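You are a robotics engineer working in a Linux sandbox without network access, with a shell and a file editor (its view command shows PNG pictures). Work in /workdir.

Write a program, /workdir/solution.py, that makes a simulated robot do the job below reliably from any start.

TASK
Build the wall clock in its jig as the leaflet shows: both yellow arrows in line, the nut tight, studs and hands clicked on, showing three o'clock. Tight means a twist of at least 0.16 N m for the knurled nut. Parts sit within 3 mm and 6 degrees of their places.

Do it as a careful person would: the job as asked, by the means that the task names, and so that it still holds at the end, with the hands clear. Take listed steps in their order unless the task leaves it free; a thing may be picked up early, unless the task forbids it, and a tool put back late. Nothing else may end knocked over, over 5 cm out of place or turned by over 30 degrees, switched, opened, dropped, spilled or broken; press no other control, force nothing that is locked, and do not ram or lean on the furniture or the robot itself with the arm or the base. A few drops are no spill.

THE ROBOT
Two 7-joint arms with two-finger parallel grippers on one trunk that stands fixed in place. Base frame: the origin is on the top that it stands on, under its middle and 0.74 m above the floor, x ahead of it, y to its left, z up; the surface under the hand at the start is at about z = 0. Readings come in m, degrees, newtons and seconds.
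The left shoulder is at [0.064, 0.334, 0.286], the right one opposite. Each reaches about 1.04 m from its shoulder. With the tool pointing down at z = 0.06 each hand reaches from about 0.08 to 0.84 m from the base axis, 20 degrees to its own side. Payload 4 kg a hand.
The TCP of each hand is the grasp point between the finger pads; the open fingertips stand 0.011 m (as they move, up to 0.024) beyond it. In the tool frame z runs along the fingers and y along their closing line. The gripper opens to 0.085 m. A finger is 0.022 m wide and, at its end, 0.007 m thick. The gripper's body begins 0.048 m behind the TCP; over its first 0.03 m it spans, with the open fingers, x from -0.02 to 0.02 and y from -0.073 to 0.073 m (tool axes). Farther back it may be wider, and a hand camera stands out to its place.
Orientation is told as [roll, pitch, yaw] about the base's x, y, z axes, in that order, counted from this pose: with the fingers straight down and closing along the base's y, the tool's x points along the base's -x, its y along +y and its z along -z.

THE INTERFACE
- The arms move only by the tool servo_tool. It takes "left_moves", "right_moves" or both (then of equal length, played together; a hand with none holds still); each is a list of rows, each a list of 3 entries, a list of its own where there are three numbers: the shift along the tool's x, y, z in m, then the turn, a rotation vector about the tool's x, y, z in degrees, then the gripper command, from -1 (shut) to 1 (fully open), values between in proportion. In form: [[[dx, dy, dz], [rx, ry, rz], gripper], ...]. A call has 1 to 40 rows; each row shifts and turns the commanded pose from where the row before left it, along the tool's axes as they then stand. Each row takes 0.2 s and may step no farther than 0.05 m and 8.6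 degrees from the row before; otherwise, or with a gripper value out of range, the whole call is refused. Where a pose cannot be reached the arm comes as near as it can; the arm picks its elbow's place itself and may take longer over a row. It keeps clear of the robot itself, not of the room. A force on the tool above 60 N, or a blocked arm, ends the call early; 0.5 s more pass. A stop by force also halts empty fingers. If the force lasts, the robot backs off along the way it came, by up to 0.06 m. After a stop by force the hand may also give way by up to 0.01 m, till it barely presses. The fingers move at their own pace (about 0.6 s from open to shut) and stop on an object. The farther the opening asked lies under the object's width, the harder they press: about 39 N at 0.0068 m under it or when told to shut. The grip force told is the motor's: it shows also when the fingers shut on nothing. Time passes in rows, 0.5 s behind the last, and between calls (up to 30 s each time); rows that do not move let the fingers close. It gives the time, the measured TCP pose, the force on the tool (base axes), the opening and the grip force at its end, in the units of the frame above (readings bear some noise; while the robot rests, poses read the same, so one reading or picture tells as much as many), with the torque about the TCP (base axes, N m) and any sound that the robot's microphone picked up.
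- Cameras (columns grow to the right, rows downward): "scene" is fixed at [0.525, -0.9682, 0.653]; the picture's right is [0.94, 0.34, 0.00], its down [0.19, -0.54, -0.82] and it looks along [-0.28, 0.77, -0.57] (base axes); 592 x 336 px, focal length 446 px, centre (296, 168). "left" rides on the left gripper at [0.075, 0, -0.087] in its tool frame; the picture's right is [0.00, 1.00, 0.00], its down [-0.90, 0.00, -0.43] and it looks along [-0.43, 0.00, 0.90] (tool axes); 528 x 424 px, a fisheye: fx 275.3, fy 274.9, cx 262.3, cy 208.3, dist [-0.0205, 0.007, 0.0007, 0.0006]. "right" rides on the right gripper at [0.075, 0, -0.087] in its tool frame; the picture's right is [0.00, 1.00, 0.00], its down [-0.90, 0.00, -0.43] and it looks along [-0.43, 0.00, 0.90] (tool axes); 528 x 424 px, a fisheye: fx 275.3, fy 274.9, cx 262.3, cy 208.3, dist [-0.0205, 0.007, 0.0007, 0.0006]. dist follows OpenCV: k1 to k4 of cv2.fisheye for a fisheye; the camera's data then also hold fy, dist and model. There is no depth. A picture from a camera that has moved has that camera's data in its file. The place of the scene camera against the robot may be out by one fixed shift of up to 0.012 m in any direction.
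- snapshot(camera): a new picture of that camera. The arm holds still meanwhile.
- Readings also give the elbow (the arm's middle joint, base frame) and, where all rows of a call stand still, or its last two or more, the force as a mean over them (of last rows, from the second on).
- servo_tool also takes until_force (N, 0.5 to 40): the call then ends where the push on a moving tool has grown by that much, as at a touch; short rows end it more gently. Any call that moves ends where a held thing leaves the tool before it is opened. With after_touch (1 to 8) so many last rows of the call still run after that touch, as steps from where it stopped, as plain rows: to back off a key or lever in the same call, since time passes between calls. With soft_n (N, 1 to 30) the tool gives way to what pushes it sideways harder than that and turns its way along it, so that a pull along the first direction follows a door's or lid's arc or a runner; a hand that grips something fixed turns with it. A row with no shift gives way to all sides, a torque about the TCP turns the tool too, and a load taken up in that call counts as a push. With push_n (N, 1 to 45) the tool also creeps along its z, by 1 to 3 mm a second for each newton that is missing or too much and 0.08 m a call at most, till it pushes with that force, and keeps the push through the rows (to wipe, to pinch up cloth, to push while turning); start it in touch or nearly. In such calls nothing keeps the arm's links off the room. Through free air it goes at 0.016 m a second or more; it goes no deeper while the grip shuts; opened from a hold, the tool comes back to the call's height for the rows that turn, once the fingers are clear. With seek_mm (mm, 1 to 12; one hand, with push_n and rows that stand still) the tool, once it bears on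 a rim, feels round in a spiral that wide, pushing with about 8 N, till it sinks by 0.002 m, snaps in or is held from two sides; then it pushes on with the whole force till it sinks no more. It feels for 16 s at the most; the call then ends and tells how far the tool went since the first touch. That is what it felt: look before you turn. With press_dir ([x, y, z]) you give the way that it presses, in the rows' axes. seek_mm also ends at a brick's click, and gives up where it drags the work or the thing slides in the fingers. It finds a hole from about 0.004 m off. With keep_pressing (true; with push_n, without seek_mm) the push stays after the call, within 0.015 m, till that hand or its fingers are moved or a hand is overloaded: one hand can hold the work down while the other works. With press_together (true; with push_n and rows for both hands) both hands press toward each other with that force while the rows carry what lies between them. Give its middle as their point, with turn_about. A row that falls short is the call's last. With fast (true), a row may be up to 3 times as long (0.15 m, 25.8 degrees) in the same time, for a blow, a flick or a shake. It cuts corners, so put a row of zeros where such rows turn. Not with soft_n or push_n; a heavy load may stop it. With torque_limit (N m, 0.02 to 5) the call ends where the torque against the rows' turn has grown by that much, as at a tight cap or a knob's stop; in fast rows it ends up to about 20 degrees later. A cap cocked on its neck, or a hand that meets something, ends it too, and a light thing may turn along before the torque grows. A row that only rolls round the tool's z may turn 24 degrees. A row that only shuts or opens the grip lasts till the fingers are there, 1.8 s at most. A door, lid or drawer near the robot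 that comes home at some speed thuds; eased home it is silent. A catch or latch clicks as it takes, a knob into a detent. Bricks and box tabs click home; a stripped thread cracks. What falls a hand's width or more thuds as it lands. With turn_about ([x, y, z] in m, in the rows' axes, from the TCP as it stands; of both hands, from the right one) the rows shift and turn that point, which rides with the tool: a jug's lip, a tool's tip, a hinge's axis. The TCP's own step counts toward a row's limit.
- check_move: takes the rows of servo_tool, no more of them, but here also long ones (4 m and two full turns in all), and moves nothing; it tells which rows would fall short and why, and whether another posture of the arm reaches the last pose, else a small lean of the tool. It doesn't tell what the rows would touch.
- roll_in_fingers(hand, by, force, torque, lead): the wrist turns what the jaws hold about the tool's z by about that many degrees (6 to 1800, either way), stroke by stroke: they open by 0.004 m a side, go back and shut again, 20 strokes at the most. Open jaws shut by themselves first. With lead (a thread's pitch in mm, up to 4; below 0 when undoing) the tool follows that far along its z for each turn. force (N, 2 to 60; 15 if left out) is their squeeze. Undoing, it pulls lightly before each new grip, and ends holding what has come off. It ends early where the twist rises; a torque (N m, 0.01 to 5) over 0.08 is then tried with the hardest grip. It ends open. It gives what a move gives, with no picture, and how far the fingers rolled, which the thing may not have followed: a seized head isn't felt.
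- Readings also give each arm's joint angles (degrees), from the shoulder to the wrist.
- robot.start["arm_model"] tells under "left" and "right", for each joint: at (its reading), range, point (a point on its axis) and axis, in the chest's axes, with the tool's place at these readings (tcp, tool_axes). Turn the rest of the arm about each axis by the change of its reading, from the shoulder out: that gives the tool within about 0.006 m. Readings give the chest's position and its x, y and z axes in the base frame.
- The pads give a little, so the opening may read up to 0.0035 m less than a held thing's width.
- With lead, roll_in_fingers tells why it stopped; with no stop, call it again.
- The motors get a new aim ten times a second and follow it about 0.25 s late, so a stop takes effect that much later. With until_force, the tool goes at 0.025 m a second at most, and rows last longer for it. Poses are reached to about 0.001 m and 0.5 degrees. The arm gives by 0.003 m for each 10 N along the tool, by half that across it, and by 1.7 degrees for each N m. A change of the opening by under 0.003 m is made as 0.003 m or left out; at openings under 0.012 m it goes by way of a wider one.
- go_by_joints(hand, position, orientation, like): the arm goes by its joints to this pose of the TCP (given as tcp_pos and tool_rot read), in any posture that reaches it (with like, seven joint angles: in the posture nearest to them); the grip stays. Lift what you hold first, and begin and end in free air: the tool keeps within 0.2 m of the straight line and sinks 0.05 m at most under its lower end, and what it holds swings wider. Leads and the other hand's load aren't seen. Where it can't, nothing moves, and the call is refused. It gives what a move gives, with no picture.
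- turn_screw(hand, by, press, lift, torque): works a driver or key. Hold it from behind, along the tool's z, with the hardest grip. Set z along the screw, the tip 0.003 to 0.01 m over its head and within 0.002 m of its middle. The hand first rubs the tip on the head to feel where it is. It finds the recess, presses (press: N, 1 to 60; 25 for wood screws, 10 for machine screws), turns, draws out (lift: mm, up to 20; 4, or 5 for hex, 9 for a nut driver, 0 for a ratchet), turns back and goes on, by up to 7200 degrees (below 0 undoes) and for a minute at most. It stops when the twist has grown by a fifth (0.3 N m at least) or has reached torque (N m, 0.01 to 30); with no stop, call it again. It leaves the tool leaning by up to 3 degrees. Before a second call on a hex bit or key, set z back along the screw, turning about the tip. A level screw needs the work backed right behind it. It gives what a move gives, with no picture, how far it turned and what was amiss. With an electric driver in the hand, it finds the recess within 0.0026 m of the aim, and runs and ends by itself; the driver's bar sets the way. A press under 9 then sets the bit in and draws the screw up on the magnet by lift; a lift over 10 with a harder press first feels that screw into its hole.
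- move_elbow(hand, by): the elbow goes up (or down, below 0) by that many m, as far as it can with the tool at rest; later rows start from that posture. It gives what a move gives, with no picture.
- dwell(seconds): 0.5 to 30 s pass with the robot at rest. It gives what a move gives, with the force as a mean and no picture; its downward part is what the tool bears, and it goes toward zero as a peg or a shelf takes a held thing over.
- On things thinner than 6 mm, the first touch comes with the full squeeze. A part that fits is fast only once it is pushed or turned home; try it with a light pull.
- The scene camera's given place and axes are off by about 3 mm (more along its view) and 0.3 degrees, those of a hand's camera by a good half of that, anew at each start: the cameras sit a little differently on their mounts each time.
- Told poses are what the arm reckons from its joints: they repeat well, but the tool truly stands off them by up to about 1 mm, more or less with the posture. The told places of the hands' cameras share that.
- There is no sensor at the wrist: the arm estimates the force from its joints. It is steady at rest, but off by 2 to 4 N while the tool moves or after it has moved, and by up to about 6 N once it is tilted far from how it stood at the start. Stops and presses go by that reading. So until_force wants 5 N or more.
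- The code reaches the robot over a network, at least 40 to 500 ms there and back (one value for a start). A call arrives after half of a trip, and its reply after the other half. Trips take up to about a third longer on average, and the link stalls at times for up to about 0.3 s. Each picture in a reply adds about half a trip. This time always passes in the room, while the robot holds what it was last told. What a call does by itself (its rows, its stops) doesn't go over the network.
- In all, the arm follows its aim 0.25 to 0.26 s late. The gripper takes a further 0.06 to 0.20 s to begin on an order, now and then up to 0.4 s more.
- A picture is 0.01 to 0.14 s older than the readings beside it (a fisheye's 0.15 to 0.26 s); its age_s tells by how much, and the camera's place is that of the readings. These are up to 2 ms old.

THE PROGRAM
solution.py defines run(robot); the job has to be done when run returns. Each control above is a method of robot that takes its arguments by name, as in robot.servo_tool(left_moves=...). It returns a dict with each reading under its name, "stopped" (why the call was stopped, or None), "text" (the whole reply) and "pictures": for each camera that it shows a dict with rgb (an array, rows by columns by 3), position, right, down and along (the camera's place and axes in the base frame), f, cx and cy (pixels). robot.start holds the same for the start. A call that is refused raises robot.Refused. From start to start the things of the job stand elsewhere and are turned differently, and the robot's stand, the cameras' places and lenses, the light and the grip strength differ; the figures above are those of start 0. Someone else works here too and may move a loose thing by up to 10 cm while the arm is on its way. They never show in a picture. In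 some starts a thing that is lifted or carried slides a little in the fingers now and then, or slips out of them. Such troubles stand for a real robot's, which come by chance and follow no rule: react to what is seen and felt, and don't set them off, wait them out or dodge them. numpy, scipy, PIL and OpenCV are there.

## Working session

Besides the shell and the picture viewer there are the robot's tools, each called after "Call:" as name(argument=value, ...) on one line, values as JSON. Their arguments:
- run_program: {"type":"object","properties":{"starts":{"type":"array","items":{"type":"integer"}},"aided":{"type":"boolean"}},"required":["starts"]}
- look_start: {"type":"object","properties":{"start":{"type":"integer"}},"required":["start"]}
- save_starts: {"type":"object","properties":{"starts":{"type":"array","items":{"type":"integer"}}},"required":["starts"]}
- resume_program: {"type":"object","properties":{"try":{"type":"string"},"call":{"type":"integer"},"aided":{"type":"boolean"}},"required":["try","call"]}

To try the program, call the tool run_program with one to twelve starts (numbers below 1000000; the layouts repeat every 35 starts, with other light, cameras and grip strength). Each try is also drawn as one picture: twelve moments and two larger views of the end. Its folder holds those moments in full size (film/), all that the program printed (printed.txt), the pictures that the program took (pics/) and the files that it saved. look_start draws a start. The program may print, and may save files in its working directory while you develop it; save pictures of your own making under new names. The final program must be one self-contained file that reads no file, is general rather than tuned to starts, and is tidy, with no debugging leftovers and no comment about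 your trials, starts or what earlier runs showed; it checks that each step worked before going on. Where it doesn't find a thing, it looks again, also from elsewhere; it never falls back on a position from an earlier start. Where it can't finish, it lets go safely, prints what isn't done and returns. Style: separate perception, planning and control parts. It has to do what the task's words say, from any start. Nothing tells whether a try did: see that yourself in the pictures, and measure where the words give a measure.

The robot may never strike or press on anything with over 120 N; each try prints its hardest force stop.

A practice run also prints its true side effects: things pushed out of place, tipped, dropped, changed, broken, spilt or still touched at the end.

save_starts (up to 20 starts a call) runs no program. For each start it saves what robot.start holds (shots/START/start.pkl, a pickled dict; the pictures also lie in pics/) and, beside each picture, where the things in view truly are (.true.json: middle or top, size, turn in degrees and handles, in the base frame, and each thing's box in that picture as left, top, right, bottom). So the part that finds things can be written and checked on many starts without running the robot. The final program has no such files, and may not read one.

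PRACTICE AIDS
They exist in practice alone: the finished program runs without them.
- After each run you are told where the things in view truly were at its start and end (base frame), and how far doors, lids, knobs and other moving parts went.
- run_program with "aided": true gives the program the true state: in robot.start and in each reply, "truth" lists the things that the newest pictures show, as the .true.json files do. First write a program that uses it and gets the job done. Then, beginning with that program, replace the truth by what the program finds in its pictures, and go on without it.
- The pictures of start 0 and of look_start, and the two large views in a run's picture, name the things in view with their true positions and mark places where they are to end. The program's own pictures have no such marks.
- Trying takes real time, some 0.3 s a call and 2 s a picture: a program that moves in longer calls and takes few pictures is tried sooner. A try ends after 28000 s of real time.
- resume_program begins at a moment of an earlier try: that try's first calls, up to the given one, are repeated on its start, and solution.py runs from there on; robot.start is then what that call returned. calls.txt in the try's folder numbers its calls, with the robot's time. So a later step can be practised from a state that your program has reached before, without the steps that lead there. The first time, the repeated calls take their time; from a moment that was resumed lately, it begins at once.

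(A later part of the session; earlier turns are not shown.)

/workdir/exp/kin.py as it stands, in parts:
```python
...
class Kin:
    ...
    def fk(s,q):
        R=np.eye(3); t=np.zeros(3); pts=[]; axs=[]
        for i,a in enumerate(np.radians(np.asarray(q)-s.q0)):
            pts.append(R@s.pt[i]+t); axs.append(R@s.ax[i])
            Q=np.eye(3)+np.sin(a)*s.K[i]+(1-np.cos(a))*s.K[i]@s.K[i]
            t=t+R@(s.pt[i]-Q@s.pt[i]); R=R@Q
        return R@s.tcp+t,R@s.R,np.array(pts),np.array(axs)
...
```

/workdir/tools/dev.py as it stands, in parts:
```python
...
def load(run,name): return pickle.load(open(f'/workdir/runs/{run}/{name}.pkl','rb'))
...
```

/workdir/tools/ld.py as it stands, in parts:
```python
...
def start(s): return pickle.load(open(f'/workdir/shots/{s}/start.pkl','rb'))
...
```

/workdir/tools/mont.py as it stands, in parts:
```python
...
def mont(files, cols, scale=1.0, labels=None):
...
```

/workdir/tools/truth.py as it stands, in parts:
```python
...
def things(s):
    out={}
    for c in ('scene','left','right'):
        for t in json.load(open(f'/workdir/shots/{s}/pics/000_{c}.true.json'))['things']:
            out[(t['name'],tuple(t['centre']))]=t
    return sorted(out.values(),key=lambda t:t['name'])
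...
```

```bash
cd /workdir; cat src/10_geometry.py src/20_models.py src/30_camera.py
```

```text
"""Builds the wall clock in its jig, in the order of the leaflet.

Parts of the program:
  geometry    poses and convex solids
  models      shapes of the parts, the fixtures and the robot's hand
  perception  cameras, outline fitting, finding things in pictures
  planning    arm kinematics, clearance, choice of grasps and routes
  control     moving the arms and feeling for contact
  the job     the leaflet's steps, each one checked and repeated if need be
"""
import itertools

import cv2
import numpy as np
from scipy.optimize import least_squares
from scipy.spatial.transform import Rotation

MM = 0.001
X, Y, Z = np.eye(3)


# ======================================================================================
# Geometry
# ======================================================================================

def unit(v):
    v = np.asarray(v, float)
    return v / (np.linalg.norm(v, axis=-1, keepdims=True) + 1e-12)


def wrap(degrees):
    return (degrees + 180.0) % 360.0 - 180.0


def heading(v):
    return float(np.degrees(np.arctan2(v[1], v[0])))


def direction(degrees):
    return np.array([np.cos(np.radians(degrees)), np.sin(np.radians(degrees)), 0.0])


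def angle_between(a, b):
    return float(np.degrees(np.arccos(np.clip(unit(a) @ unit(b), -1.0, 1.0))))


def turn(axis, degrees):
    return Rotation.from_rotvec(unit(axis) * degrees, degrees=True).as_matrix()


def turn_vector(rotation):
    """Rotation vector in degrees."""
    return Rotation.from_matrix(rotation).as_rotvec(degrees=True)


def shortest_turn(a, b):
    """The smallest rotation that takes direction a to direction b."""
    axis = np.cross(unit(a), unit(b))
    if np.linalg.norm(axis) < 1e-9:
        axis = np.cross(a, X if abs(unit(a)[0]) < 0.9 else Y)
    return turn(axis, angle_between(a, b))


def orthonormal(matrix):
    u, _, vt = np.linalg.svd(matrix)
    return u @ vt


class Pose:
    """A rigid placement: position p and rotation R (its columns are the axes)."""

    def __init__(self, p=(0.0, 0.0, 0.0), R=None):
        self.p = np.array(p, float)
        self.R = np.eye(3) if R is None else np.array(R, float)

    @staticmethod
    def level(p, yaw):
        return Pose(p, turn(Z, yaw))

    def __matmul__(self, other):
        return Pose(self.p + self.R @ other.p, self.R @ other.R)

    def inverse(self):
        return Pose(-self.R.T @ self.p, self.R.T)

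    def apply(self, points):
        return np.asarray(points, float) @ self.R.T + self.p

    def local(self, points):
        return (np.asarray(points, float) - self.p) @ self.R

    def shifted(self, offset):
        return Pose(self.p + offset, self.R)

    def raised(self, height):
        return self.shifted(Z * height)

    def turned(self, rotation, about=None):
        about = self.p if about is None else about
        return Pose(about + rotation @ (self.p - about), rotation @ self.R)

    def toward(self, other, share):
        """The pose that lies this share of the straight way to another."""
        swing = Rotation.from_rotvec(turn_vector(other.R @ self.R.T) * share, degrees=True)
        return Pose(self.p + (other.p - self.p) * share, swing.as_matrix() @ self.R)

    def gap(self, other):
        """Distance (m) and angle (degrees) to another pose."""
        return (float(np.linalg.norm(other.p - self.p)),
                float(np.linalg.norm(turn_vector(other.R @ self.R.T))))

    @property
    def axis(self):
        return self.R[:, 2]

    @property
    def yaw(self):
        return heading(self.R[:, 0])

    @property
    def tilt(self):
        return angle_between(self.axis, Z)


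class Prism:
    """A convex polygon (anticlockwise, in mm) drawn out from height low to high (mm)."""

    def __init__(self, corners, low, high, tone=None):
        self.corners = np.array(corners, float) * MM
        self.low, self.high, self.tone = low * MM, high * MM, tone
        self.sides = np.roll(self.corners, -1, 0) - self.corners
        self.normals = unit(self.sides[:, ::-1] * [1.0, -1.0])
        self.offsets = (self.normals * self.corners).sum(1)
        self.planes = np.vstack([np.c_[self.normals, np.zeros(len(self.normals))], Z, -Z])
        self.levels = np.r_[self.offsets, self.high, -self.low]

    def vertices(self):
        return np.vstack([np.c_[self.corners, np.full(len(self.corners), z)] for z in (self.low, self.high)])

    def distance(self, points):
        """Distance of points from the surface, below zero inside."""
        side = (points[..., :2] @ self.normals.T - self.offsets).max(-1)
        cap = np.maximum(points[..., 2] - self.high, self.low - points[..., 2])
        return np.where((side > 0) & (cap > 0), np.hypot(side, cap), np.maximum(side, cap))

    def crossing(self, eye, points, grow=0.0):
        """Where the lines from the eye through the points enter and leave (the points lie at 1)."""
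        room = self.levels + grow - self.planes @ eye
        rate = (points - eye) @ self.planes.T
        at = room / np.where(np.abs(rate) < 1e-12, 1e-12, rate)
        return np.where(rate < 0, at, 0.0).max(1), np.where(rate >= 0, at, np.inf).min(1)


def box(x, y, z, tone=None):
    return Prism([(x[0], y[0]), (x[1], y[0]), (x[1], y[1]), (x[0], y[1])], z[0], z[1], tone)


def circle(radius, centre=(0.0, 0.0), sides=24):
    angles = np.arange(sides) * 2 * np.pi / sides
    return np.c_[np.cos(angles), np.sin(angles)] * radius / np.cos(np.pi / sides) + centre


def cylinder(radius, z, centre=(0.0, 0.0), tone=None, sides=24):
    return Prism(circle(radius, centre, sides), z[0], z[1], tone)


def spaced_along(starts, ends, spacing):
    """Evenly spaced points on segments: the points, their tangents and their segments' numbers."""
    counts = np.maximum(1, np.round(np.linalg.norm(ends - starts, axis=1) / spacing)).astype(int)
    owner = np.repeat(np.arange(len(starts)), counts)
    share = (np.arange(counts.sum()) - np.repeat(np.cumsum(counts) - counts, counts) + 0.5) / counts[owner]
    return starts[owner] + (ends - starts)[owner] * share[:, None], unit(ends - starts)[owner], owner


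class Shape:
    """Solids and flat marks (polygon in mm, height in mm, +1 or -1 for the side it faces)."""

    def __init__(self, solids, marks=(), spacing=1.5, creases=False):
        self.solids, self.creases = list(solids), creases
        points, tangents, faces, owners = [], [], [], []

        def add(starts, ends, first, second, owner):
            spots, along, segment = spaced_along(starts, ends, spacing * MM)
            points.append(spots)
            tangents.append(along)
            faces.append(np.stack([first[segment], second[segment]], 1))
            owners.append(np.full(len(spots), owner))

        for number, solid in enumerate(self.solids):
            count = len(solid.corners)
            bottom, top = solid.vertices().reshape(2, count, 3)
            side, up = solid.planes[:count], np.tile(Z, (count, 1))
            add(top, np.roll(top, -1, 0), up, side, number)
            add(np.roll(bottom, -1, 0), bottom, -up, side, number)
            add(top, bottom, side, np.roll(side, 1, 0), number)
        for polygon, height, facing in marks:
            ring = np.c_[polygon, np.full(len(polygon), height)][::facing] * MM
            up = np.tile(Z * facing, (len(ring), 1))
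            add(ring, np.roll(ring, -1, 0), up, -up, -1)
        self.points, self.tangents = np.vstack(points), np.vstack(tangents)
        self.faces, self.owners = np.vstack(faces), np.concatenate(owners)
        self.sharp = (self.faces[:, 0] * self.faces[:, 1]).sum(1) < 0.5

    def vertices(self):
        return np.vstack([solid.vertices() for solid in self.solids])

    def distance(self, points):
        return np.min([solid.distance(points) for solid in self.solids], 0)

    def hides(self, eye, points, grow=0.0):
        hidden = np.zeros(len(points), bool)
        for solid in self.solids:
            enter, leave = solid.crossing(eye, points, grow)
            hidden |= (enter < leave) & (enter < 1.0)
        return hidden

    def outline(self, eye):
        """Edge points seen from the eye, with tangents that keep the shape on their left."""
        first, second = (np.einsum("ijk,ik->ij", self.faces, eye - self.points) > 0).T
        seen = np.where(self.owners < 0, first, first != second)
        if self.creases:
            seen |= first & second & self.sharp
        index = np.flatnonzero(seen)
        points, owners = self.points[index], self.owners[index]
        keep = np.ones(len(index), bool)
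        tones = np.array([solid.tone for solid in self.solids] + [None], object)[owners]
        for number, solid in enumerate(self.solids):
            enter, leave = solid.crossing(eye, points, 0.05 * MM)
            alike = (tones == solid.tone) & (solid.tone is not None)
            keep &= ~((owners != number) & (enter < leave) & ((enter < 0.997) | alike))
        index = index[keep]
        return self.points[index], self.tangents[index] * np.where(first[index], 1.0, -1.0)[:, None]
FISHEYE_FIELD = 1.02
CLEAR_EDGE = 0.15
def fingertip(opening):
    return float(np.interp(opening, [0.0, 0.012, 0.02, 0.03, 0.06, 0.0852], [0.0236,0.0238,0.0236,0.023,0.0185,0.0107]))
def hand_outline(opening):
    w=opening/2/MM; t=fingertip(opening)/MM
    return Shape([box((-12,12),(w-0.5,w+9),(t-60,t+1)),box((-12,12),(-w-9,-w+0.5),(t-60,t+1))],spacing=50)
MOUNT=Pose([0.075,0,-0.0873],orthonormal(np.array([[0,1,0],[-0.903,0,-0.4297],[-0.4297,0,0.903]]).T))
DOWN=np.diag([-1.0,1.0,-1.0])


# ======================================================================================
# Perception: cameras and outline fitting
# ======================================================================================

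class View:
    """One picture with the camera that took it (camera axes: right, down, along)."""

    def __init__(self, picture, camera=None, tool=None, opening=None):
        axes = np.array([picture["right"], picture["down"], picture["along"]], float)
        self.camera = camera or Pose(picture["position"], orthonormal(axes.T))
        self.tool, self.opening = tool, opening
        self.focal = np.array([picture["f"], picture.get("fy", picture["f"])], float)
        self.centre = np.array([picture["cx"], picture["cy"]], float)
        self.fisheye = np.array(picture["dist"], float) if picture.get("model") == "fisheye" else None
        self.rgb = cv2.GaussianBlur(np.asarray(picture["rgb"], np.float32) / 255.0, (0, 0), 0.6)
        self.size = np.array(self.rgb.shape[1::-1])
        self.screens = [] if tool is None else [(hand_outline(opening), tool)]

    def _stretch(self, angle):
        return 1.0 + np.polyval(np.r_[self.fisheye[::-1], 0.0], angle * angle)

    def project(self, points):
        q = self.camera.local(points)
        if self.fisheye is None:
            return q[..., :2] / np.maximum(q[..., 2:], 1e-6) * self.focal + self.centre
        off_axis = np.hypot(q[..., 0], q[..., 1]) + 1e-12
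        angle = np.arctan2(off_axis, q[..., 2])
        return q[..., :2] * (angle * self._stretch(angle) / off_axis)[..., None] * self.focal + self.centre

    def ray(self, pixels):
        m = (np.asarray(pixels, float) - self.centre) / self.focal
        if self.fisheye is None:
            return unit(np.concatenate([m, np.ones_like(m[..., :1])], -1)) @ self.camera.R.T
        angle = bent = np.hypot(m[..., 0], m[..., 1]) + 1e-12
        for _ in range(4):
            angle = bent / self._stretch(angle)
        q = np.concatenate([m * (np.sin(angle) / bent)[..., None], np.cos(angle)[..., None]], -1)
        return q @ self.camera.R.T

    def at_height(self, pixels, height):
        ray = self.ray(pixels)
        return self.camera.p + ray * ((height - self.camera.p[2]) / np.minimum(ray[..., 2], -1e-3))[..., None]

    def pixel_size(self, point):
        """Metres that one pixel covers at a point."""
        return float(np.linalg.norm(point - self.camera.p) / self.focal[0])

    def frames(self, pixels, border=4):
        inside = ((pixels > border) & (pixels < self.size - 1 - border)).all(-1)
        if self.fisheye is not None:
            inside &= np.linalg.norm((pixels - self.centre) / self.focal, axis=-1) < FISHEYE_FIELD
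        return inside

    def shows(self, points, screens=()):
        """Which points lie in the picture and behind neither the own hand nor a screen."""
        seen = self.frames(self.project(points))
        for shape, pose in [*self.screens, *screens]:
            seen &= ~shape.hides(pose.local(self.camera.p), pose.local(points))
        return seen

    def sample(self, pixels, image=None):
        spots = np.asarray(pixels, np.float32)
        image = self.rgb if image is None else image
        flat = spots.reshape(-1, 2)
        grid = np.resize(flat, ((len(flat) + 999) // 1000, 1000, 2))
        values = cv2.remap(image, grid, None, cv2.INTER_LINEAR, borderMode=cv2.BORDER_REPLICATE)
        return values.reshape(-1, *image.shape[2:])[:len(flat)].reshape(spots.shape[:-1] + image.shape[2:])


class Edges:
    """A shape's outline at a pose, matched against the colour steps of one picture."""

    def __init__(self, view, shape, pose, reach, screens=(), sign=None):
        points, tangents = shape.outline(pose.local(view.camera.p))
        points, tangents = pose.apply(points), tangents @ pose.R.T
        seen = view.shows(points, screens) if len(points) else np.zeros(0, bool)
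        self.view, self.points, tangents = view, points[seen], tangents[seen]
        if not seen.any():
            self.offsets = self.strength = np.zeros(0)
            self.gradient = np.zeros((0, 3))
            return
        self.pixels = view.project(self.points)
        motion = np.stack([view.project(self.points + axis * 1e-5) - self.pixels for axis in (X, Y, Z)], -1) / 1e-5
        along = unit(np.einsum("ijk,ik->ij", motion, tangents))
        self.normals = along[:, ::-1] * [-1.0, 1.0]
        self.gradient = np.einsum("ijk,ij->ik", motion, self.normals)
        self._search(along, reach, sign)

    def _search(self, along, reach, sign):
        steps = np.arange(-reach - 1.5, reach + 1.51, 0.5)
        spots = self.pixels[:, None] + steps[:, None] * self.normals[:, None]
        profile = sum(self.view.sample(spots + side * along[:, None]) for side in (-0.7, 0.7)) / 2
        mean = profile.mean(1, keepdims=True)
        step = (profile[:, :-4] - profile[:, 4:]) / (np.linalg.norm(mean, axis=-1, keepdims=True) + 0.12)
        shade = (step * unit(mean)).sum(-1)
        hue = np.linalg.norm(step - shade[..., None] * unit(mean), axis=-1)
        strength = np.hypot(shade, 3.0 * hue) if sign is None else np.maximum(step @ sign, 0.0)
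        before, here, after = strength[:, :-2], strength[:, 1:-1], strength[:, 2:]
        places = steps[3:-3]
        merit = np.sqrt(here) * np.exp(-0.5 * (places / reach) ** 2) * ((here >= before) & (here > after))
        pick = np.arange(len(merit)), merit.argmax(1)
        bend = np.minimum(before[pick] - 2 * here[pick] + after[pick], -1e-9)
        self.offsets = places[pick[1]] + 0.25 * np.clip((before[pick] - after[pick]) / bend, -1, 1)
        self.strength = here[pick] * (merit[pick] > 0)

    def weights(self, tolerance):
        return np.minimum(self.strength / CLEAR_EDGE, 1.0) ** 2 / (1.0 + (self.offsets / tolerance) ** 2) ** 2

    def agreement(self):
        """For each point, how well a clear edge lies on it (0 to 1)."""
        return np.minimum(self.strength / CLEAR_EDGE, 1.0) * np.exp(-0.5 * (self.offsets / 0.7) ** 2)


class Fit:
    """A fitted pose, the share of its outline that the pictures bear out, and how much was seen."""

    def __init__(self, pose, score, count):
        self.pose, self.score, self.count = pose, score, count


def fit_outline(shape, guess, views, shift=(5, 5, 0.5), swing=(0.1, 0.1, 10), axes=None,
                reaches=(5, 3, 2, 1.5, 1.5), screens=(), sign=None):
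    """Moves a shape from a guess until its outline lies on the pictures' edges.

    shift (mm) and swing (degrees) tell how far the guess may be off along and about the axes.
    """
    axes = np.eye(3) if axes is None else axes
    prior = np.zeros((6, 6))
    prior[:3, :3] = axes @ np.diag((np.array(shift, float) * MM) ** -2) @ axes.T
    prior[3:, 3:] = axes @ np.diag(np.radians(swing) ** -2) @ axes.T
    pose = guess
    for reach in reaches:
        drift = np.r_[pose.p - guess.p, np.radians(turn_vector(pose.R @ guess.R.T))]
        normal, pull = prior.copy(), -prior @ drift
        for view in views:
            edges = Edges(view, shape, pose, reach, screens, sign)
            rows = np.c_[edges.gradient, np.cross(edges.points - pose.p, edges.gradient)]
            weights = edges.weights(0.6 * reach)
            normal += rows.T @ (rows * weights[:, None])
            pull += rows.T @ (weights * edges.offsets)
        move = np.linalg.solve(normal, pull)
        pose = Pose(pose.p + move[:3], Rotation.from_rotvec(move[3:]).as_matrix() @ pose.R)
    agreement = np.concatenate([Edges(view, shape, pose, 1.5, screens, sign).agreement() for view in views])
    return Fit(pose, float(agreement.mean()) if len(agreement) else 0.0, len(agreement))
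```

```bash
cd /workdir; cat tools/dev.py tools/ld.py tools/truth.py tools/mont.py exp/base.py exp/kin.py
```

```text
import glob, pickle, sys, json, time
for f in sorted(glob.glob('/workdir/src/[1-6]*.py')): exec(compile(open(f).read(),f,'exec'))
sys.path.insert(0,'/workdir/tools')
from mont import mont
np.set_printoptions(suppress=True,linewidth=160)
def load(run,name): return pickle.load(open(f'/workdir/runs/{run}/{name}.pkl','rb'))
def start(s): return pickle.load(open(f'/workdir/shots/{s}/start.pkl','rb'))
M0=Pose(MOUNT.p+np.array([-0.72,-0.41,-0.6])*MM, MOUNT.R@turn([0.27,-0.146,-0.04],0.31).T)
def oldview(run,name,mount=None):
    d=load(run,name); h=d['cam']
    T=Pose(d[h+'_tcp_pos'],Rotation.from_euler('xyz',d[h+'_tool_rot'],degrees=True).as_matrix()@DOWN)
    v=View(d['pic'],T@(mount or M0),T,d[h+'_width']); v.raw=d['pic']['rgb']; return v
def show(view,items=(),ctr=None,n=40,k=6,gamma=0.8,edges=True):
    """crop round 3D point ctr with outlines of (shape,pose)"""
    im=(getattr(view,'raw',None)/255. if hasattr(view,'raw') else view.rgb)[...,::-1]
    im=(255*np.clip(im/max(0.4,np.percentile(im,99.5)),0,1)**gamma).astype(np.uint8)
    if ctr is None: x0=y0=0
    else:
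        u=view.project(np.asarray(ctr,float)); x0,y0=int(np.clip(u[0],0,im.shape[1]))-n,int(np.clip(u[1],0,im.shape[0]))-n
        im=cv2.copyMakeBorder(im,n,n,n,n,0)[y0+n:y0+3*n,x0+n:x0+3*n]
    im=cv2.resize(im,None,fx=k,fy=k,interpolation=cv2.INTER_CUBIC)
    for it in items:
        e=Edges(view,it[0],it[1],1.5,sign=it[2] if len(it)>2 else None)
        if len(e.points)==0: continue
        for p,a in zip(e.pixels,e.agreement()):
            q=(p-(x0,y0)+0.5)*k-0.5
            cv2.circle(im,(int(round(q[0])),int(round(q[1]))),1 if k>=2 else 0,(0,255,0) if a>0.4 else (255,0,255),-1)
    return im
def tri(views,pix):
    A=np.zeros((3,3)); b=np.zeros(3)
    for v,u in zip(views,pix):
        d=v.ray(np.array(u,float)); M=np.eye(3)-np.outer(d,d); A+=M; b+=M@v.camera.p
    return np.linalg.solve(A,b)
def measure(make,x0,views,sig=None,reaches=(4,3,2,1.5,1.5,1.5),sign=None):
    """make(x)->list of (shape,pose); fits parameters x by edges (sample counts must not change for small steps)"""
    x=np.array(x0,float); sig=np.full(len(x),3.0) if sig is None else np.array(sig,float)
    for reach in reaches:
        H=np.diag(sig**-2.0); g=-(x-x0)/sig**2; base=make(x); alt=[make(x+np.eye(len(x))[i]*1e-4) for i in range(len(x))]
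        for j,(sh,po) in enumerate(base):
            W=po.apply(sh.points); dW=np.array([(a[j][1].apply(a[j][0].points)-W)/1e-4 if len(a[j][0].points)==len(W) else W*0 for a in alt])
            for v in views:
                e=Edges(v,sh,po,reach,[b for i,b in enumerate(base) if i!=j],sign)
                if not len(e.points): continue
                idx=np.argmin(((e.points[:,None]-W[None])**2).sum(-1),1)
                J=np.einsum('pnk,nk->np',dW[:,idx],e.gradient); w=e.weights(0.6*reach)
                H+=J.T@(J*w[:,None]); g+=J.T@(w*e.offsets)
        x+=np.linalg.solve(H,g)
    return x
import sys; sys.path.insert(0,'/workdir/exp'); sys.path.insert(0,'/workdir/tools')
from base import *
def start(s): return pickle.load(open(f'/workdir/shots/{s}/start.pkl','rb'))
def tri(cams,uvs):
    A=np.zeros((3,3)); b=np.zeros(3)
    for c,uv in zip(cams,uvs):
        d=c.ray(np.array(uv,float)); M=np.eye(3)-np.outer(d,d); A+=M; b+=M@c.p
    return np.linalg.solve(A,b)
from mont import mont
def load(run,name): return pickle.load(open(f'/workdir/runs/{run}/{name}.pkl','rb'))
def cam(run,name): return Cam(load(run,name)['pic'])
def bgr(c,gain=None):
    im=c.rgb[...,::-1].astype(np.float32)
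    if gain is None: gain=min(2.5,200/np.percentile(im,97))
    return np.clip(im*gain,0,255).astype(np.uint8)
def ortho(c,ctr,yaw,half,z,res=0.0002,gain=None):
    """top view; picture up = direction yaw"""
    hx,hy=(half,half) if np.isscalar(half) else half
    X,Y=np.meshgrid(np.arange(-hx,hx,res),-np.arange(-hy,hy,res))
    up=np.array([np.cos(np.radians(yaw)),np.sin(np.radians(yaw)),0]); rt=np.array([up[1],-up[0],0])
    P=np.array([ctr[0],ctr[1],z])+X[...,None]*rt+Y[...,None]*up
    m=c.project(P).astype(np.float32)
    return cv2.remap(bgr(c,gain),m[...,0],m[...,1],cv2.INTER_CUBIC)
def grid(im,half,res,step=0.01):
    im=im.copy(); hx,hy=(half,half) if np.isscalar(half) else half
    for k in range(-30,31):
        x=int(round((k*step+hx)/res)); y=int(round((hy-k*step)/res))
        if 0<=x<im.shape[1]: cv2.putText(im,str(int(round(k*step*1000))),(x-8,im.shape[0]-4),0,0.35,(0,255,255))
        if 0<=y<im.shape[0]: cv2.putText(im,str(int(round(k*step*1000))),(0,y+3),0,0.35,(0,255,255))
        for j in range(-30,31):
            cv2.drawMarker(im,(x,int(round((hy-j*step)/res))),(0,255,0),cv2.MARKER_CROSS,5)
    return im
def crop(c,P,n=40,k=8,gain=None):
    u=c.project(np.array(P)); x,y=int(u[0]),int(u[1])
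    im=cv2.copyMakeBorder(bgr(c,gain),n,n,n,n,0)[y:y+2*n,x:x+2*n]
    return cv2.resize(im,None,fx=k,fy=k,interpolation=cv2.INTER_CUBIC)
import json,sys,pickle
def things(s):
    out={}
    for c in ('scene','left','right'):
        for t in json.load(open(f'/workdir/shots/{s}/pics/000_{c}.true.json'))['things']:
            out[(t['name'],tuple(t['centre']))]=t
    return sorted(out.values(),key=lambda t:t['name'])
if __name__=='__main__':
    for s in range(35):
        T=things(s)
        d=pickle.load(open(f'/workdir/shots/{s}/start.pkl','rb'))
        print('---',s,'L',d['left_tcp_pos'],d['left_tool_rot'],'R',d['right_tcp_pos'],d['right_tool_rot'],'chest',d['chest position'])
        print('   ', ' | '.join(f"{t['name'][:9]} {t['centre']} y{t['yaw']:.0f} t{t['tilt']}" for t in T if 'stud' not in t['name']))
        print('   gold', [t['tilt'] for t in T if 'gold' in t['name']],'white',[t['tilt'] for t in T if 'white' in t['name']])
import sys, cv2, numpy as np
def mont(files, cols, scale=1.0, labels=None):
    ims=[cv2.imread(f) if isinstance(f,str) else f for f in files]
    ims=[cv2.resize(i,None,fx=scale,fy=scale,interpolation=cv2.INTER_CUBIC) for i in ims]
    h=max(i.shape[0] for i in ims); w=max(i.shape[1] for i in ims)
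    rows=(len(ims)+cols-1)//cols
    out=np.zeros((rows*h,cols*w,3),np.uint8)
    for k,i in enumerate(ims):
        r,c=divmod(k,cols); out[r*h:r*h+i.shape[0],c*w:c*w+i.shape[1]]=i
        lab = labels[k] if labels else (files[k][-28:] if isinstance(files[k],str) else str(k))
        cv2.putText(out,lab,(c*w+4,r*h+14),cv2.FONT_HERSHEY_SIMPLEX,0.45,(0,255,0),1)
    return out
if __name__=='__main__':
    out,cols,scale=sys.argv[1],int(sys.argv[2]),float(sys.argv[3])
    cv2.imwrite(out,mont(sys.argv[4:],cols,scale))
import numpy as np, cv2, pickle, time
from scipy.spatial.transform import Rotation as Rot
DOWN = np.diag([-1.0, 1.0, -1.0])
def rpy_to_R(rpy): return Rot.from_euler('xyz', rpy, degrees=True).as_matrix() @ DOWN
def R_to_rpy(R): return Rot.from_matrix(R @ DOWN).as_euler('xyz', degrees=True)
def unit(v): v=np.asarray(v,float); return v/np.linalg.norm(v)
def rotv(v): return Rot.from_rotvec(np.radians(v)).as_matrix()
class Cam:
    def __init__(s,p):
        s.p=np.array(p['position'],float); s.R=np.array([p['right'],p['down'],p['along']],float)
        u,_,vt=np.linalg.svd(s.R); s.R=u@vt
        s.f=np.array([p['f'],p.get('fy',p['f'])]); s.c=np.array([p['cx'],p['cy']]); s.k=np.array(p['dist']) if p.get('model')=='fisheye' else None
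        s.rgb=p.get('rgb')
    def project(s,P):
        q=(np.asarray(P,float)-s.p)@s.R.T
        if s.k is None: return q[...,:2]/q[...,2:]*s.f+s.c
        r=np.hypot(q[...,0],q[...,1])+1e-12; t=np.arctan2(r,q[...,2]); t2=t*t
        td=t*(1+t2*(s.k[0]+t2*(s.k[1]+t2*(s.k[2]+t2*s.k[3]))))
        return q[...,:2]*(td/r)[...,None]*s.f+s.c
    def ray(s,uv):
        m=(np.asarray(uv,float)-s.c)/s.f
        if s.k is None: d=np.concatenate([m,np.ones_like(m[...,:1])],-1)
        else:
            td=np.hypot(m[...,0],m[...,1])+1e-12; t=td.copy()
            for _ in range(6):
                t2=t*t; t=td/(1+t2*(s.k[0]+t2*(s.k[1]+t2*(s.k[2]+t2*s.k[3]))))
            d=np.concatenate([m*(np.sin(t)/td)[...,None],np.cos(t)[...,None]],-1)
        d=d@s.R; return d/np.linalg.norm(d,axis=-1,keepdims=True)
    def at_z(s,uv,z):
        d=s.ray(uv); return s.p+d*((z-s.p[2])/d[...,2])[...,None]
class Bot:
    def __init__(s,robot):
        s.r=robot; s.last=dict(robot.start); s.grip={'left':1.0,'right':1.0}; s.n=0; s.log=[]
    def take(s,rep):
        s.last.update({k:v for k,v in rep.items() if k!='pictures'}); return rep
    def pose(s,h): return np.array(s.last[h+'_tcp_pos'],float), rpy_to_R(s.last[h+'_tool_rot'])
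    def rows(s,h,p,R,step=0.04,dstep=8.0,start=None):
        p0,R0=start or s.pose(h); p=np.asarray(p,float)
        rv=Rot.from_matrix(R0.T@R).as_rotvec(degrees=True)
        n=int(max(1,np.ceil(np.linalg.norm(p-p0)/step),np.ceil(np.linalg.norm(rv)/dstep)))
        out=[]; Rc=R0
        for i in range(n):
            out.append([(Rc.T@(p-p0)/n).tolist(),(rv/n).tolist(),s.grip[h]]); Rc=Rc@rotv(rv/n)
        return out
    def move(s,h,p,R=None,step=0.04,dstep=8.0,**kw):
        if R is None: R=s.pose(h)[1]
        rows=s.rows(h,p,R,step,dstep)
        for i in range(0,len(rows),40):
            rep=s.take(s.r.servo_tool(**{h+'_moves':rows[i:i+40]},**kw))
        q,Q=s.pose(h)
        print(h,'move',np.round(p,4),'err mm',np.round((q-p)*1000,1),'deg',round(np.degrees(Rot.from_matrix(Q.T@R).magnitude()),2),'F',rep[h+'_wrist_force'],'stop',rep['stopped'],'q',rep[h+'_joint angles'],'t',rep['time_s'])
        return rep
    def setgrip(s,h,w):
        s.grip[h]=float(np.clip(w/0.085*2-1,-1,1))
        rep=s.take(s.r.servo_tool(**{h+'_moves':[[[0,0,0],[0,0,0],s.grip[h]]]}))
        print(h,'grip',w,'->',rep[h+'_width'],rep[h+'_gripper_force'],'F',rep[h+'_wrist_force'],rep['stopped']); return rep
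    def snap(s,c,name=None):
        rep=s.take(s.r.snapshot(camera=c)); p=rep['pictures'][c]
        name=name or 's%03d'%s.n; s.n+=1
        d={k:v for k,v in rep.items() if k!='pictures'}; d['pic']=p; d['cam']=c
        for k,v in s.last.items():
            if k not in ('pictures','arm_model'): d.setdefault(k,v)
        pickle.dump(d,open(name+'.pkl','wb'))
        return Cam(p)
def look_pose(target, cam_dir, dist, up_hint):
    """tool pose whose camera looks along cam_dir at target; picture-down along up_hint"""
    a=unit(cam_dir); d=unit(np.asarray(up_hint,float)-a*np.dot(up_hint,a)); r=np.cross(d,a)
    C=np.array([[0,1,0],[-0.903,0,-0.4297],[-0.4297,0,0.903]])
    R=np.array([r,d,a]).T@C
    u,_,vt=np.linalg.svd(R); R=u@vt
    return np.asarray(target)-a*dist-R@np.array([0.075,0,-0.087]),R
def skew(a): return np.array([[0,-a[2],a[1]],[a[2],0,-a[0]],[-a[1],a[0],0]])
class Kin:
    def __init__(s,start,h):
        m=start['arm_model'][h]; c=np.array(start['chest position']); A=np.array(start['chest axes']).T
        s.q0=np.array(m['at']); s.lim=np.array(m['range']); s.pt=np.array(m['point'])@A.T+c; s.ax=np.array(m['axis'])@A.T
        s.ax/=np.linalg.norm(s.ax,axis=1,keepdims=True)
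        s.tcp=A@np.array(m['tcp'])+c; R=A@np.array(m['tool_axes']).T; u,_,vt=np.linalg.svd(R); s.R=u@vt
        s.K=np.array([skew(a) for a in s.ax])
    def fk(s,q):
        R=np.eye(3); t=np.zeros(3); pts=[]; axs=[]
        for i,a in enumerate(np.radians(np.asarray(q)-s.q0)):
            pts.append(R@s.pt[i]+t); axs.append(R@s.ax[i])
            Q=np.eye(3)+np.sin(a)*s.K[i]+(1-np.cos(a))*s.K[i]@s.K[i]
            t=t+R@(s.pt[i]-Q@s.pt[i]); R=R@Q
        return R@s.tcp+t,R@s.R,np.array(pts),np.array(axs)
    def ik(s,p,R,q,free=(0,1,3,4,5,6)):
        q=np.array(q,float); free=list(free)
        for _ in range(60):
            t,Q,pts,axs=s.fk(q)
            e=np.r_[p-t,0.3*Rot.from_matrix(R@Q.T).as_rotvec()]
            if np.linalg.norm(e)<1e-5: break
            J=np.vstack([np.cross(axs,t-pts).T,0.3*axs.T])[:,free]
            d=np.degrees(J.T@np.linalg.solve(J@J.T+1e-4*np.eye(6),e)); d*=min(1,20/np.abs(d).max())
            q[free]+=d
        q=(q+180)%360-180
        return q,np.linalg.norm(e)<1e-3 and (q>s.lim[:,0]+2).all() and (q<s.lim[:,1]-2).all()
    def solve(s,p,R,q3s=(0,15,-15,30,-30,50,-50,70,-70)):
        p=np.asarray(p,float); w=p-R[:,2]*0.31
        az=np.degrees(np.arctan2(w[1]-s.pt[0][1],w[0]-s.pt[0][0]))*np.sign(s.ax[0][2])
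        for q3 in q3s:
            for q7 in (0,120,-120):
                q,ok=s.ik(p,R,[az,30,q3,100,0,50,q7])
                if ok and abs(q[6])<168: return q
def goj(b,h,p,R,q=None,**kw):
    k=Kin(b.r.start,h) if 'arm_model' in b.r.start else KIN[h]
    if q is None: q=k.solve(p,R,**kw)
    t0=time.time(); s0=b.last['time_s']
    rep=b.take(b.r.go_by_joints(hand=h,position=[float(x) for x in p],orientation=R_to_rpy(R).tolist(),like=[float(x) for x in q]))
    P,Q=b.pose(h)
    print(h,'goj',np.round(p,3),'err',np.round((P-p)*1000,1),'want',np.round(q),'got',rep[h+'_joint angles'],'fkerr',np.round((k.fk(rep[h+'_joint angles'])[0]-P)*1000,1),'sim %.1f real %.1f'%(rep['time_s']-s0,time.time()-t0),rep['stopped'])
    return rep
```

View /workdir/start0/pics/000_scene.png

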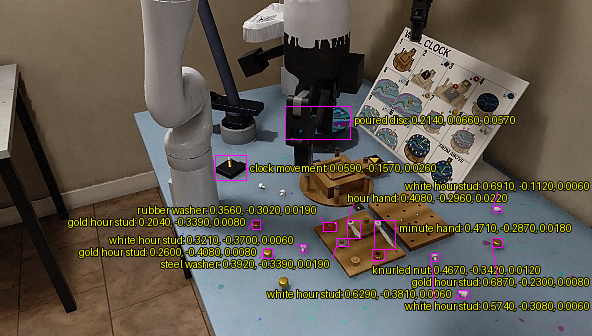

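```bash
cd /workdir; cat > /tmp/a.py <<'E'
exec(open('/workdir/tools/dev.py').read())
ims=[load('005_start0',n)['pic']['rgb'][...,::-1].copy() for n in ['tray45','jig45','disc1','mov140','white1','rack']]
cv2.imwrite('v/a.png',mont(ims,3,1.0,['tray45','jig45','disc1','mov140','white1','rack']))
E
python3 /tmp/a.py; nproc; free -g; cat shots/0/pics/000_scene.true.json | head -c 1500; python3 -c "
import sys; sys.path.insert(0,'tools')
from truth import things
for t in things(0): print(t['name'],t['centre'],t.get('size'),t['yaw'],t['tilt'])
"
```

```text
2
               total        used        free      shared  buff/cache   available
Mem:               3           0           3           0           0           3
Swap:              0           0           0
{"time_s": 0.0, "things": [{"name": "clock movement", "centre": [0.059, -0.157, 0.026], "size": [0.056, 0.074, 0.051], "yaw": -17.0, "tilt": 0, "foot_top_z": [0.0, 0.051], "box": [215, 155, 246, 180]}, {"name": "rubber washer", "centre": [0.356, -0.302, 0.019], "size": [0.026, 0.026, 0.002], "yaw": -45.0, "tilt": 0, "foot_top_z": [0.018, 0.02], "box": [323, 222, 336, 231]}, {"name": "poured disc", "centre": [0.214, 0.066, 0.057], "size": [0.18, 0.18, 0.014], "yaw": -20.0, "tilt": 0, "foot_top_z": [0.05, 0.064], "box": [285, 106, 350, 139]}, {"name": "steel washer", "centre": [0.392, -0.339, 0.019], "size": [0.023, 0.023, 0.002], "yaw": -45.0, "tilt": 0, "foot_top_z": [0.018, 0.02], "box": [336, 238, 348, 246]}, {"name": "knurled nut", "centre": [0.467, -0.342, 0.012], "size": [0.024, 0.024, 0.007], "yaw": 41.0, "tilt": 0, "foot_top_z": [0.008, 0.015], "box": [372, 249, 384, 260]}, {"name": "hour hand", "centre": [0.408, -0.296, 0.022], "size": [0.054, 0.014, 0.007], "yaw": -51.0, "tilt": 0, "foot_top_z": [0.018, 0.025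], "box": [347, 220, 360, 238]}, {"name": "minute hand", "centre": [0.471, -0.287, 0.018], "size": [0.014, 0.073, 0.007], "yaw": -135.0, "tilt": 11, "foot_top_z": [0.008, 0.029], "box": [374, 220, 395, 249]}, {"name": "gold hour stud", "centre": [0.26, -0.408, 0.008], "size": [0.018, 0.018, 0.016], "yaw": -149.0, "tilt": 0, "foot_top_z": [0.0, 0.016], "box": [263, 248, 272, 258]}, {"name": "white hour stud", "centre": [0.216, -0.215, 0.006], "size": [0.012, 0.012clock movement [0.059, -0.157, 0.026] [0.056, 0.074, 0.051] -17.0 0
gold hour stud [0.26, -0.408, 0.008] [0.018, 0.018, 0.016] -149.0 0
gold hour stud [0.204, -0.339, 0.008] [0.018, 0.018, 0.016] 172.0 0
gold hour stud [0.687, -0.23, 0.008] [0.018, 0.018, 0.016] -142.0 0
hour hand [0.408, -0.296, 0.022] [0.054, 0.014, 0.007] -51.0 0
knurled nut [0.467, -0.342, 0.012] [0.024, 0.024, 0.007] 41.0 0
minute hand [0.471, -0.287, 0.018] [0.014, 0.073, 0.007] -135.0 11
poured disc [0.214, 0.066, 0.057] [0.18, 0.18, 0.014] -20.0 0
rubber washer [0.356, -0.302, 0.019] [0.026, 0.026, 0.002] -45.0 0
steel washer [0.392, -0.339, 0.019] [0.023, 0.023, 0.002] -45.0 0
white hour stud [0.216, -0.215, 0.006] [0.012, 0.012, 0.016] -86.0 90
white hour stud [0.629, -0.381, 0.006] [0.012, 0.012, 0.016] 169.0 90
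white hour stud [0.434, -0.006, 0.006] [0.012, 0.012, 0.016] 36.0 90
white hour stud [0.321, -0.37, 0.006] [0.012, 0.012, 0.016] -72.0 90
white hour stud [0.691, -0.112, 0.006] [0.012, 0.012, 0.016] 11.0 90
white hour stud [0.574, -0.308, 0.006] [0.012, 0.012, 0.016] -75.0 90
```

View /workdir/v/a.png

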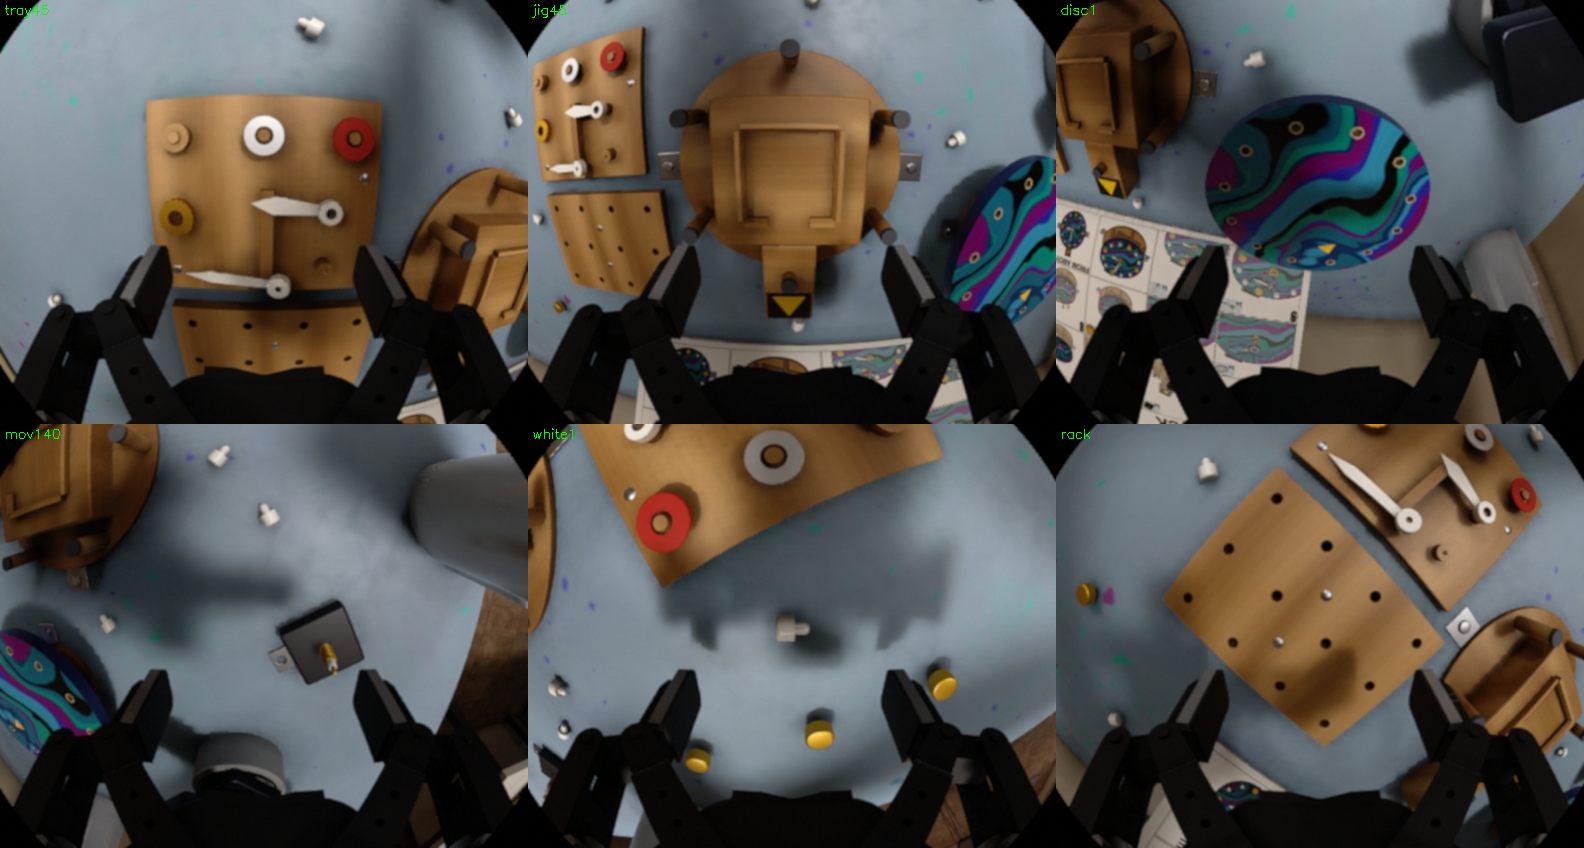

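```bash
cd /workdir; df -h . | tail -1; cat > /tmp/a.py <<'E'
import sys; sys.path.insert(0,'/workdir/tools')
from ld import *
exec(open('/workdir/exp/kin.py').read())
np.set_printoptions(suppress=True,precision=4,linewidth=150)
s=start(0)
for h in ('left','right'):
    k=Kin(s,h); t,R,p,a=k.fk(np.zeros(7)); print(h,t,R,np.c_[p,a,k.lim],sep='\n')
print({k:v for k,v in s.items() if k not in('pictures','arm_model','text')})
E
python3 /tmp/a.py; ls runs/007_start0 runs/006_start0/pics | head -30; head -5 runs/007_start0/calls.txt | cut -c1-200
```

```text
/dev/vda        252G  1.6G   80G   2% /
left
[0.06   0.3285 1.3305]
[[-1.      0.      0.0001]
 [-0.     -1.     -0.0001]
 [ 0.0001 -0.0001  1.    ]]
[[   0.0601    0.3299    0.1576    0.        0.       -1.     -175.      175.    ]
 [   0.06      0.3353    0.2859    0.0001    1.        0.     -126.      126.    ]
 [   0.06      0.3417    0.4964   -0.       -0.        1.     -175.      175.    ]
 [   0.0601    0.3353    0.7067    0.0001    1.       -0.        2.      145.    ]
 [   0.0601    0.3288    0.9151    0.       -0.        1.     -175.      175.    ]
 [   0.06      0.3287    1.021     0.        1.        0.0001 -117.      117.    ]
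 [   0.06      0.3285    1.1885    0.0001   -0.0001    1.     -175.      175.    ]]
right
[ 0.0599 -0.3287  1.3305]
[[-1.     -0.0003  0.0001]
 [ 0.0003 -1.      0.0001]
 [ 0.0001  0.0001  1.    ]]
[[   0.0599   -0.3301    0.1576    0.        0.        1.     -175.      175.    ]
 [   0.0599   -0.3355    0.2859    0.0002    1.        0.     -126.      126.    ]
 [   0.06     -0.3418    0.4963   -0.0001   -0.       -1.     -175.      175.    ]
 [   0.06     -0.3356    0.7067    0.0002    1.       -0.        2.      145.    ]
 [   0.06     -0.3291    0.9151   -0.       -0.0001   -1.     -175.      175.    ]
 [   0.0599   -0.3289    1.021     0.0002    1.       -0.0001 -117.      117.    ]
 [   0.06     -0.3287    1.1885   -0.0001   -0.0001   -1.     -175.      175.    ]]
{'stopped': None, 'time_s': 0.0, 'left_tcp_pos': [0.4577, -0.0437, 0.3662], 'left_tool_rot': [0.0, 0.0, 0.0], 'left_wrist_force': [0.0, 0.0, 0.0], 'left_moment': [0.0, 0.0, 0.0], 'left_width': 0.0852, 'left_gripper_force': 0.2, 'left_joint angles': [42.5, 33.8, -1.4, 48.9, 0.8, 97.3, 136.5], 'left_elbow': [0.2361, 0.176, 0.6359], 'right_tcp_pos': [0.3839, -0.5063, 0.3489], 'right_tool_rot': [0.0, 0.0, -0.1], 'right_wrist_force': [0.0, 0.0, 0.0], 'right_moment': [0.0, 0.0, 0.0], 'right_width': 0.0852, 'right_gripper_force': 0.0, 'right_joint angles': [-5.4, 7.9, 27.4, 91.0, -3.6, 82.1, -147.0], 'right_elbow': [0.12, -0.342, 0.702], 'chest position': [0.0, -0.0001, 0.2859], 'chest axes': [[1.0, -0.0002, 0.0], [0.0002, 1.0, 0.0], [0.0, 0.0, 1.0]]}
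runs/006_start0/pics:
000_left.json
000_left.png
000_right.json
000_right.png
000_scene.json
000_scene.png
006_right.json
006_right.png
010_right.json
010_right.png
014_right.json
014_right.png
018_right.json
018_right.png
022_right.json
022_right.png
026_right.json
026_right.png
055_right.json
055_right.png
061_right.json
061_right.png
067_right.json
067_right.png
073_right.json
073_right.png
079_right.json
079_right.png
085_right.json
1 3.1 s go_by_joints
2 6.3 s servo_tool
3 9.3 s servo_tool
4 12.1 s servo_tool
5 14.2 s move_elbow
```

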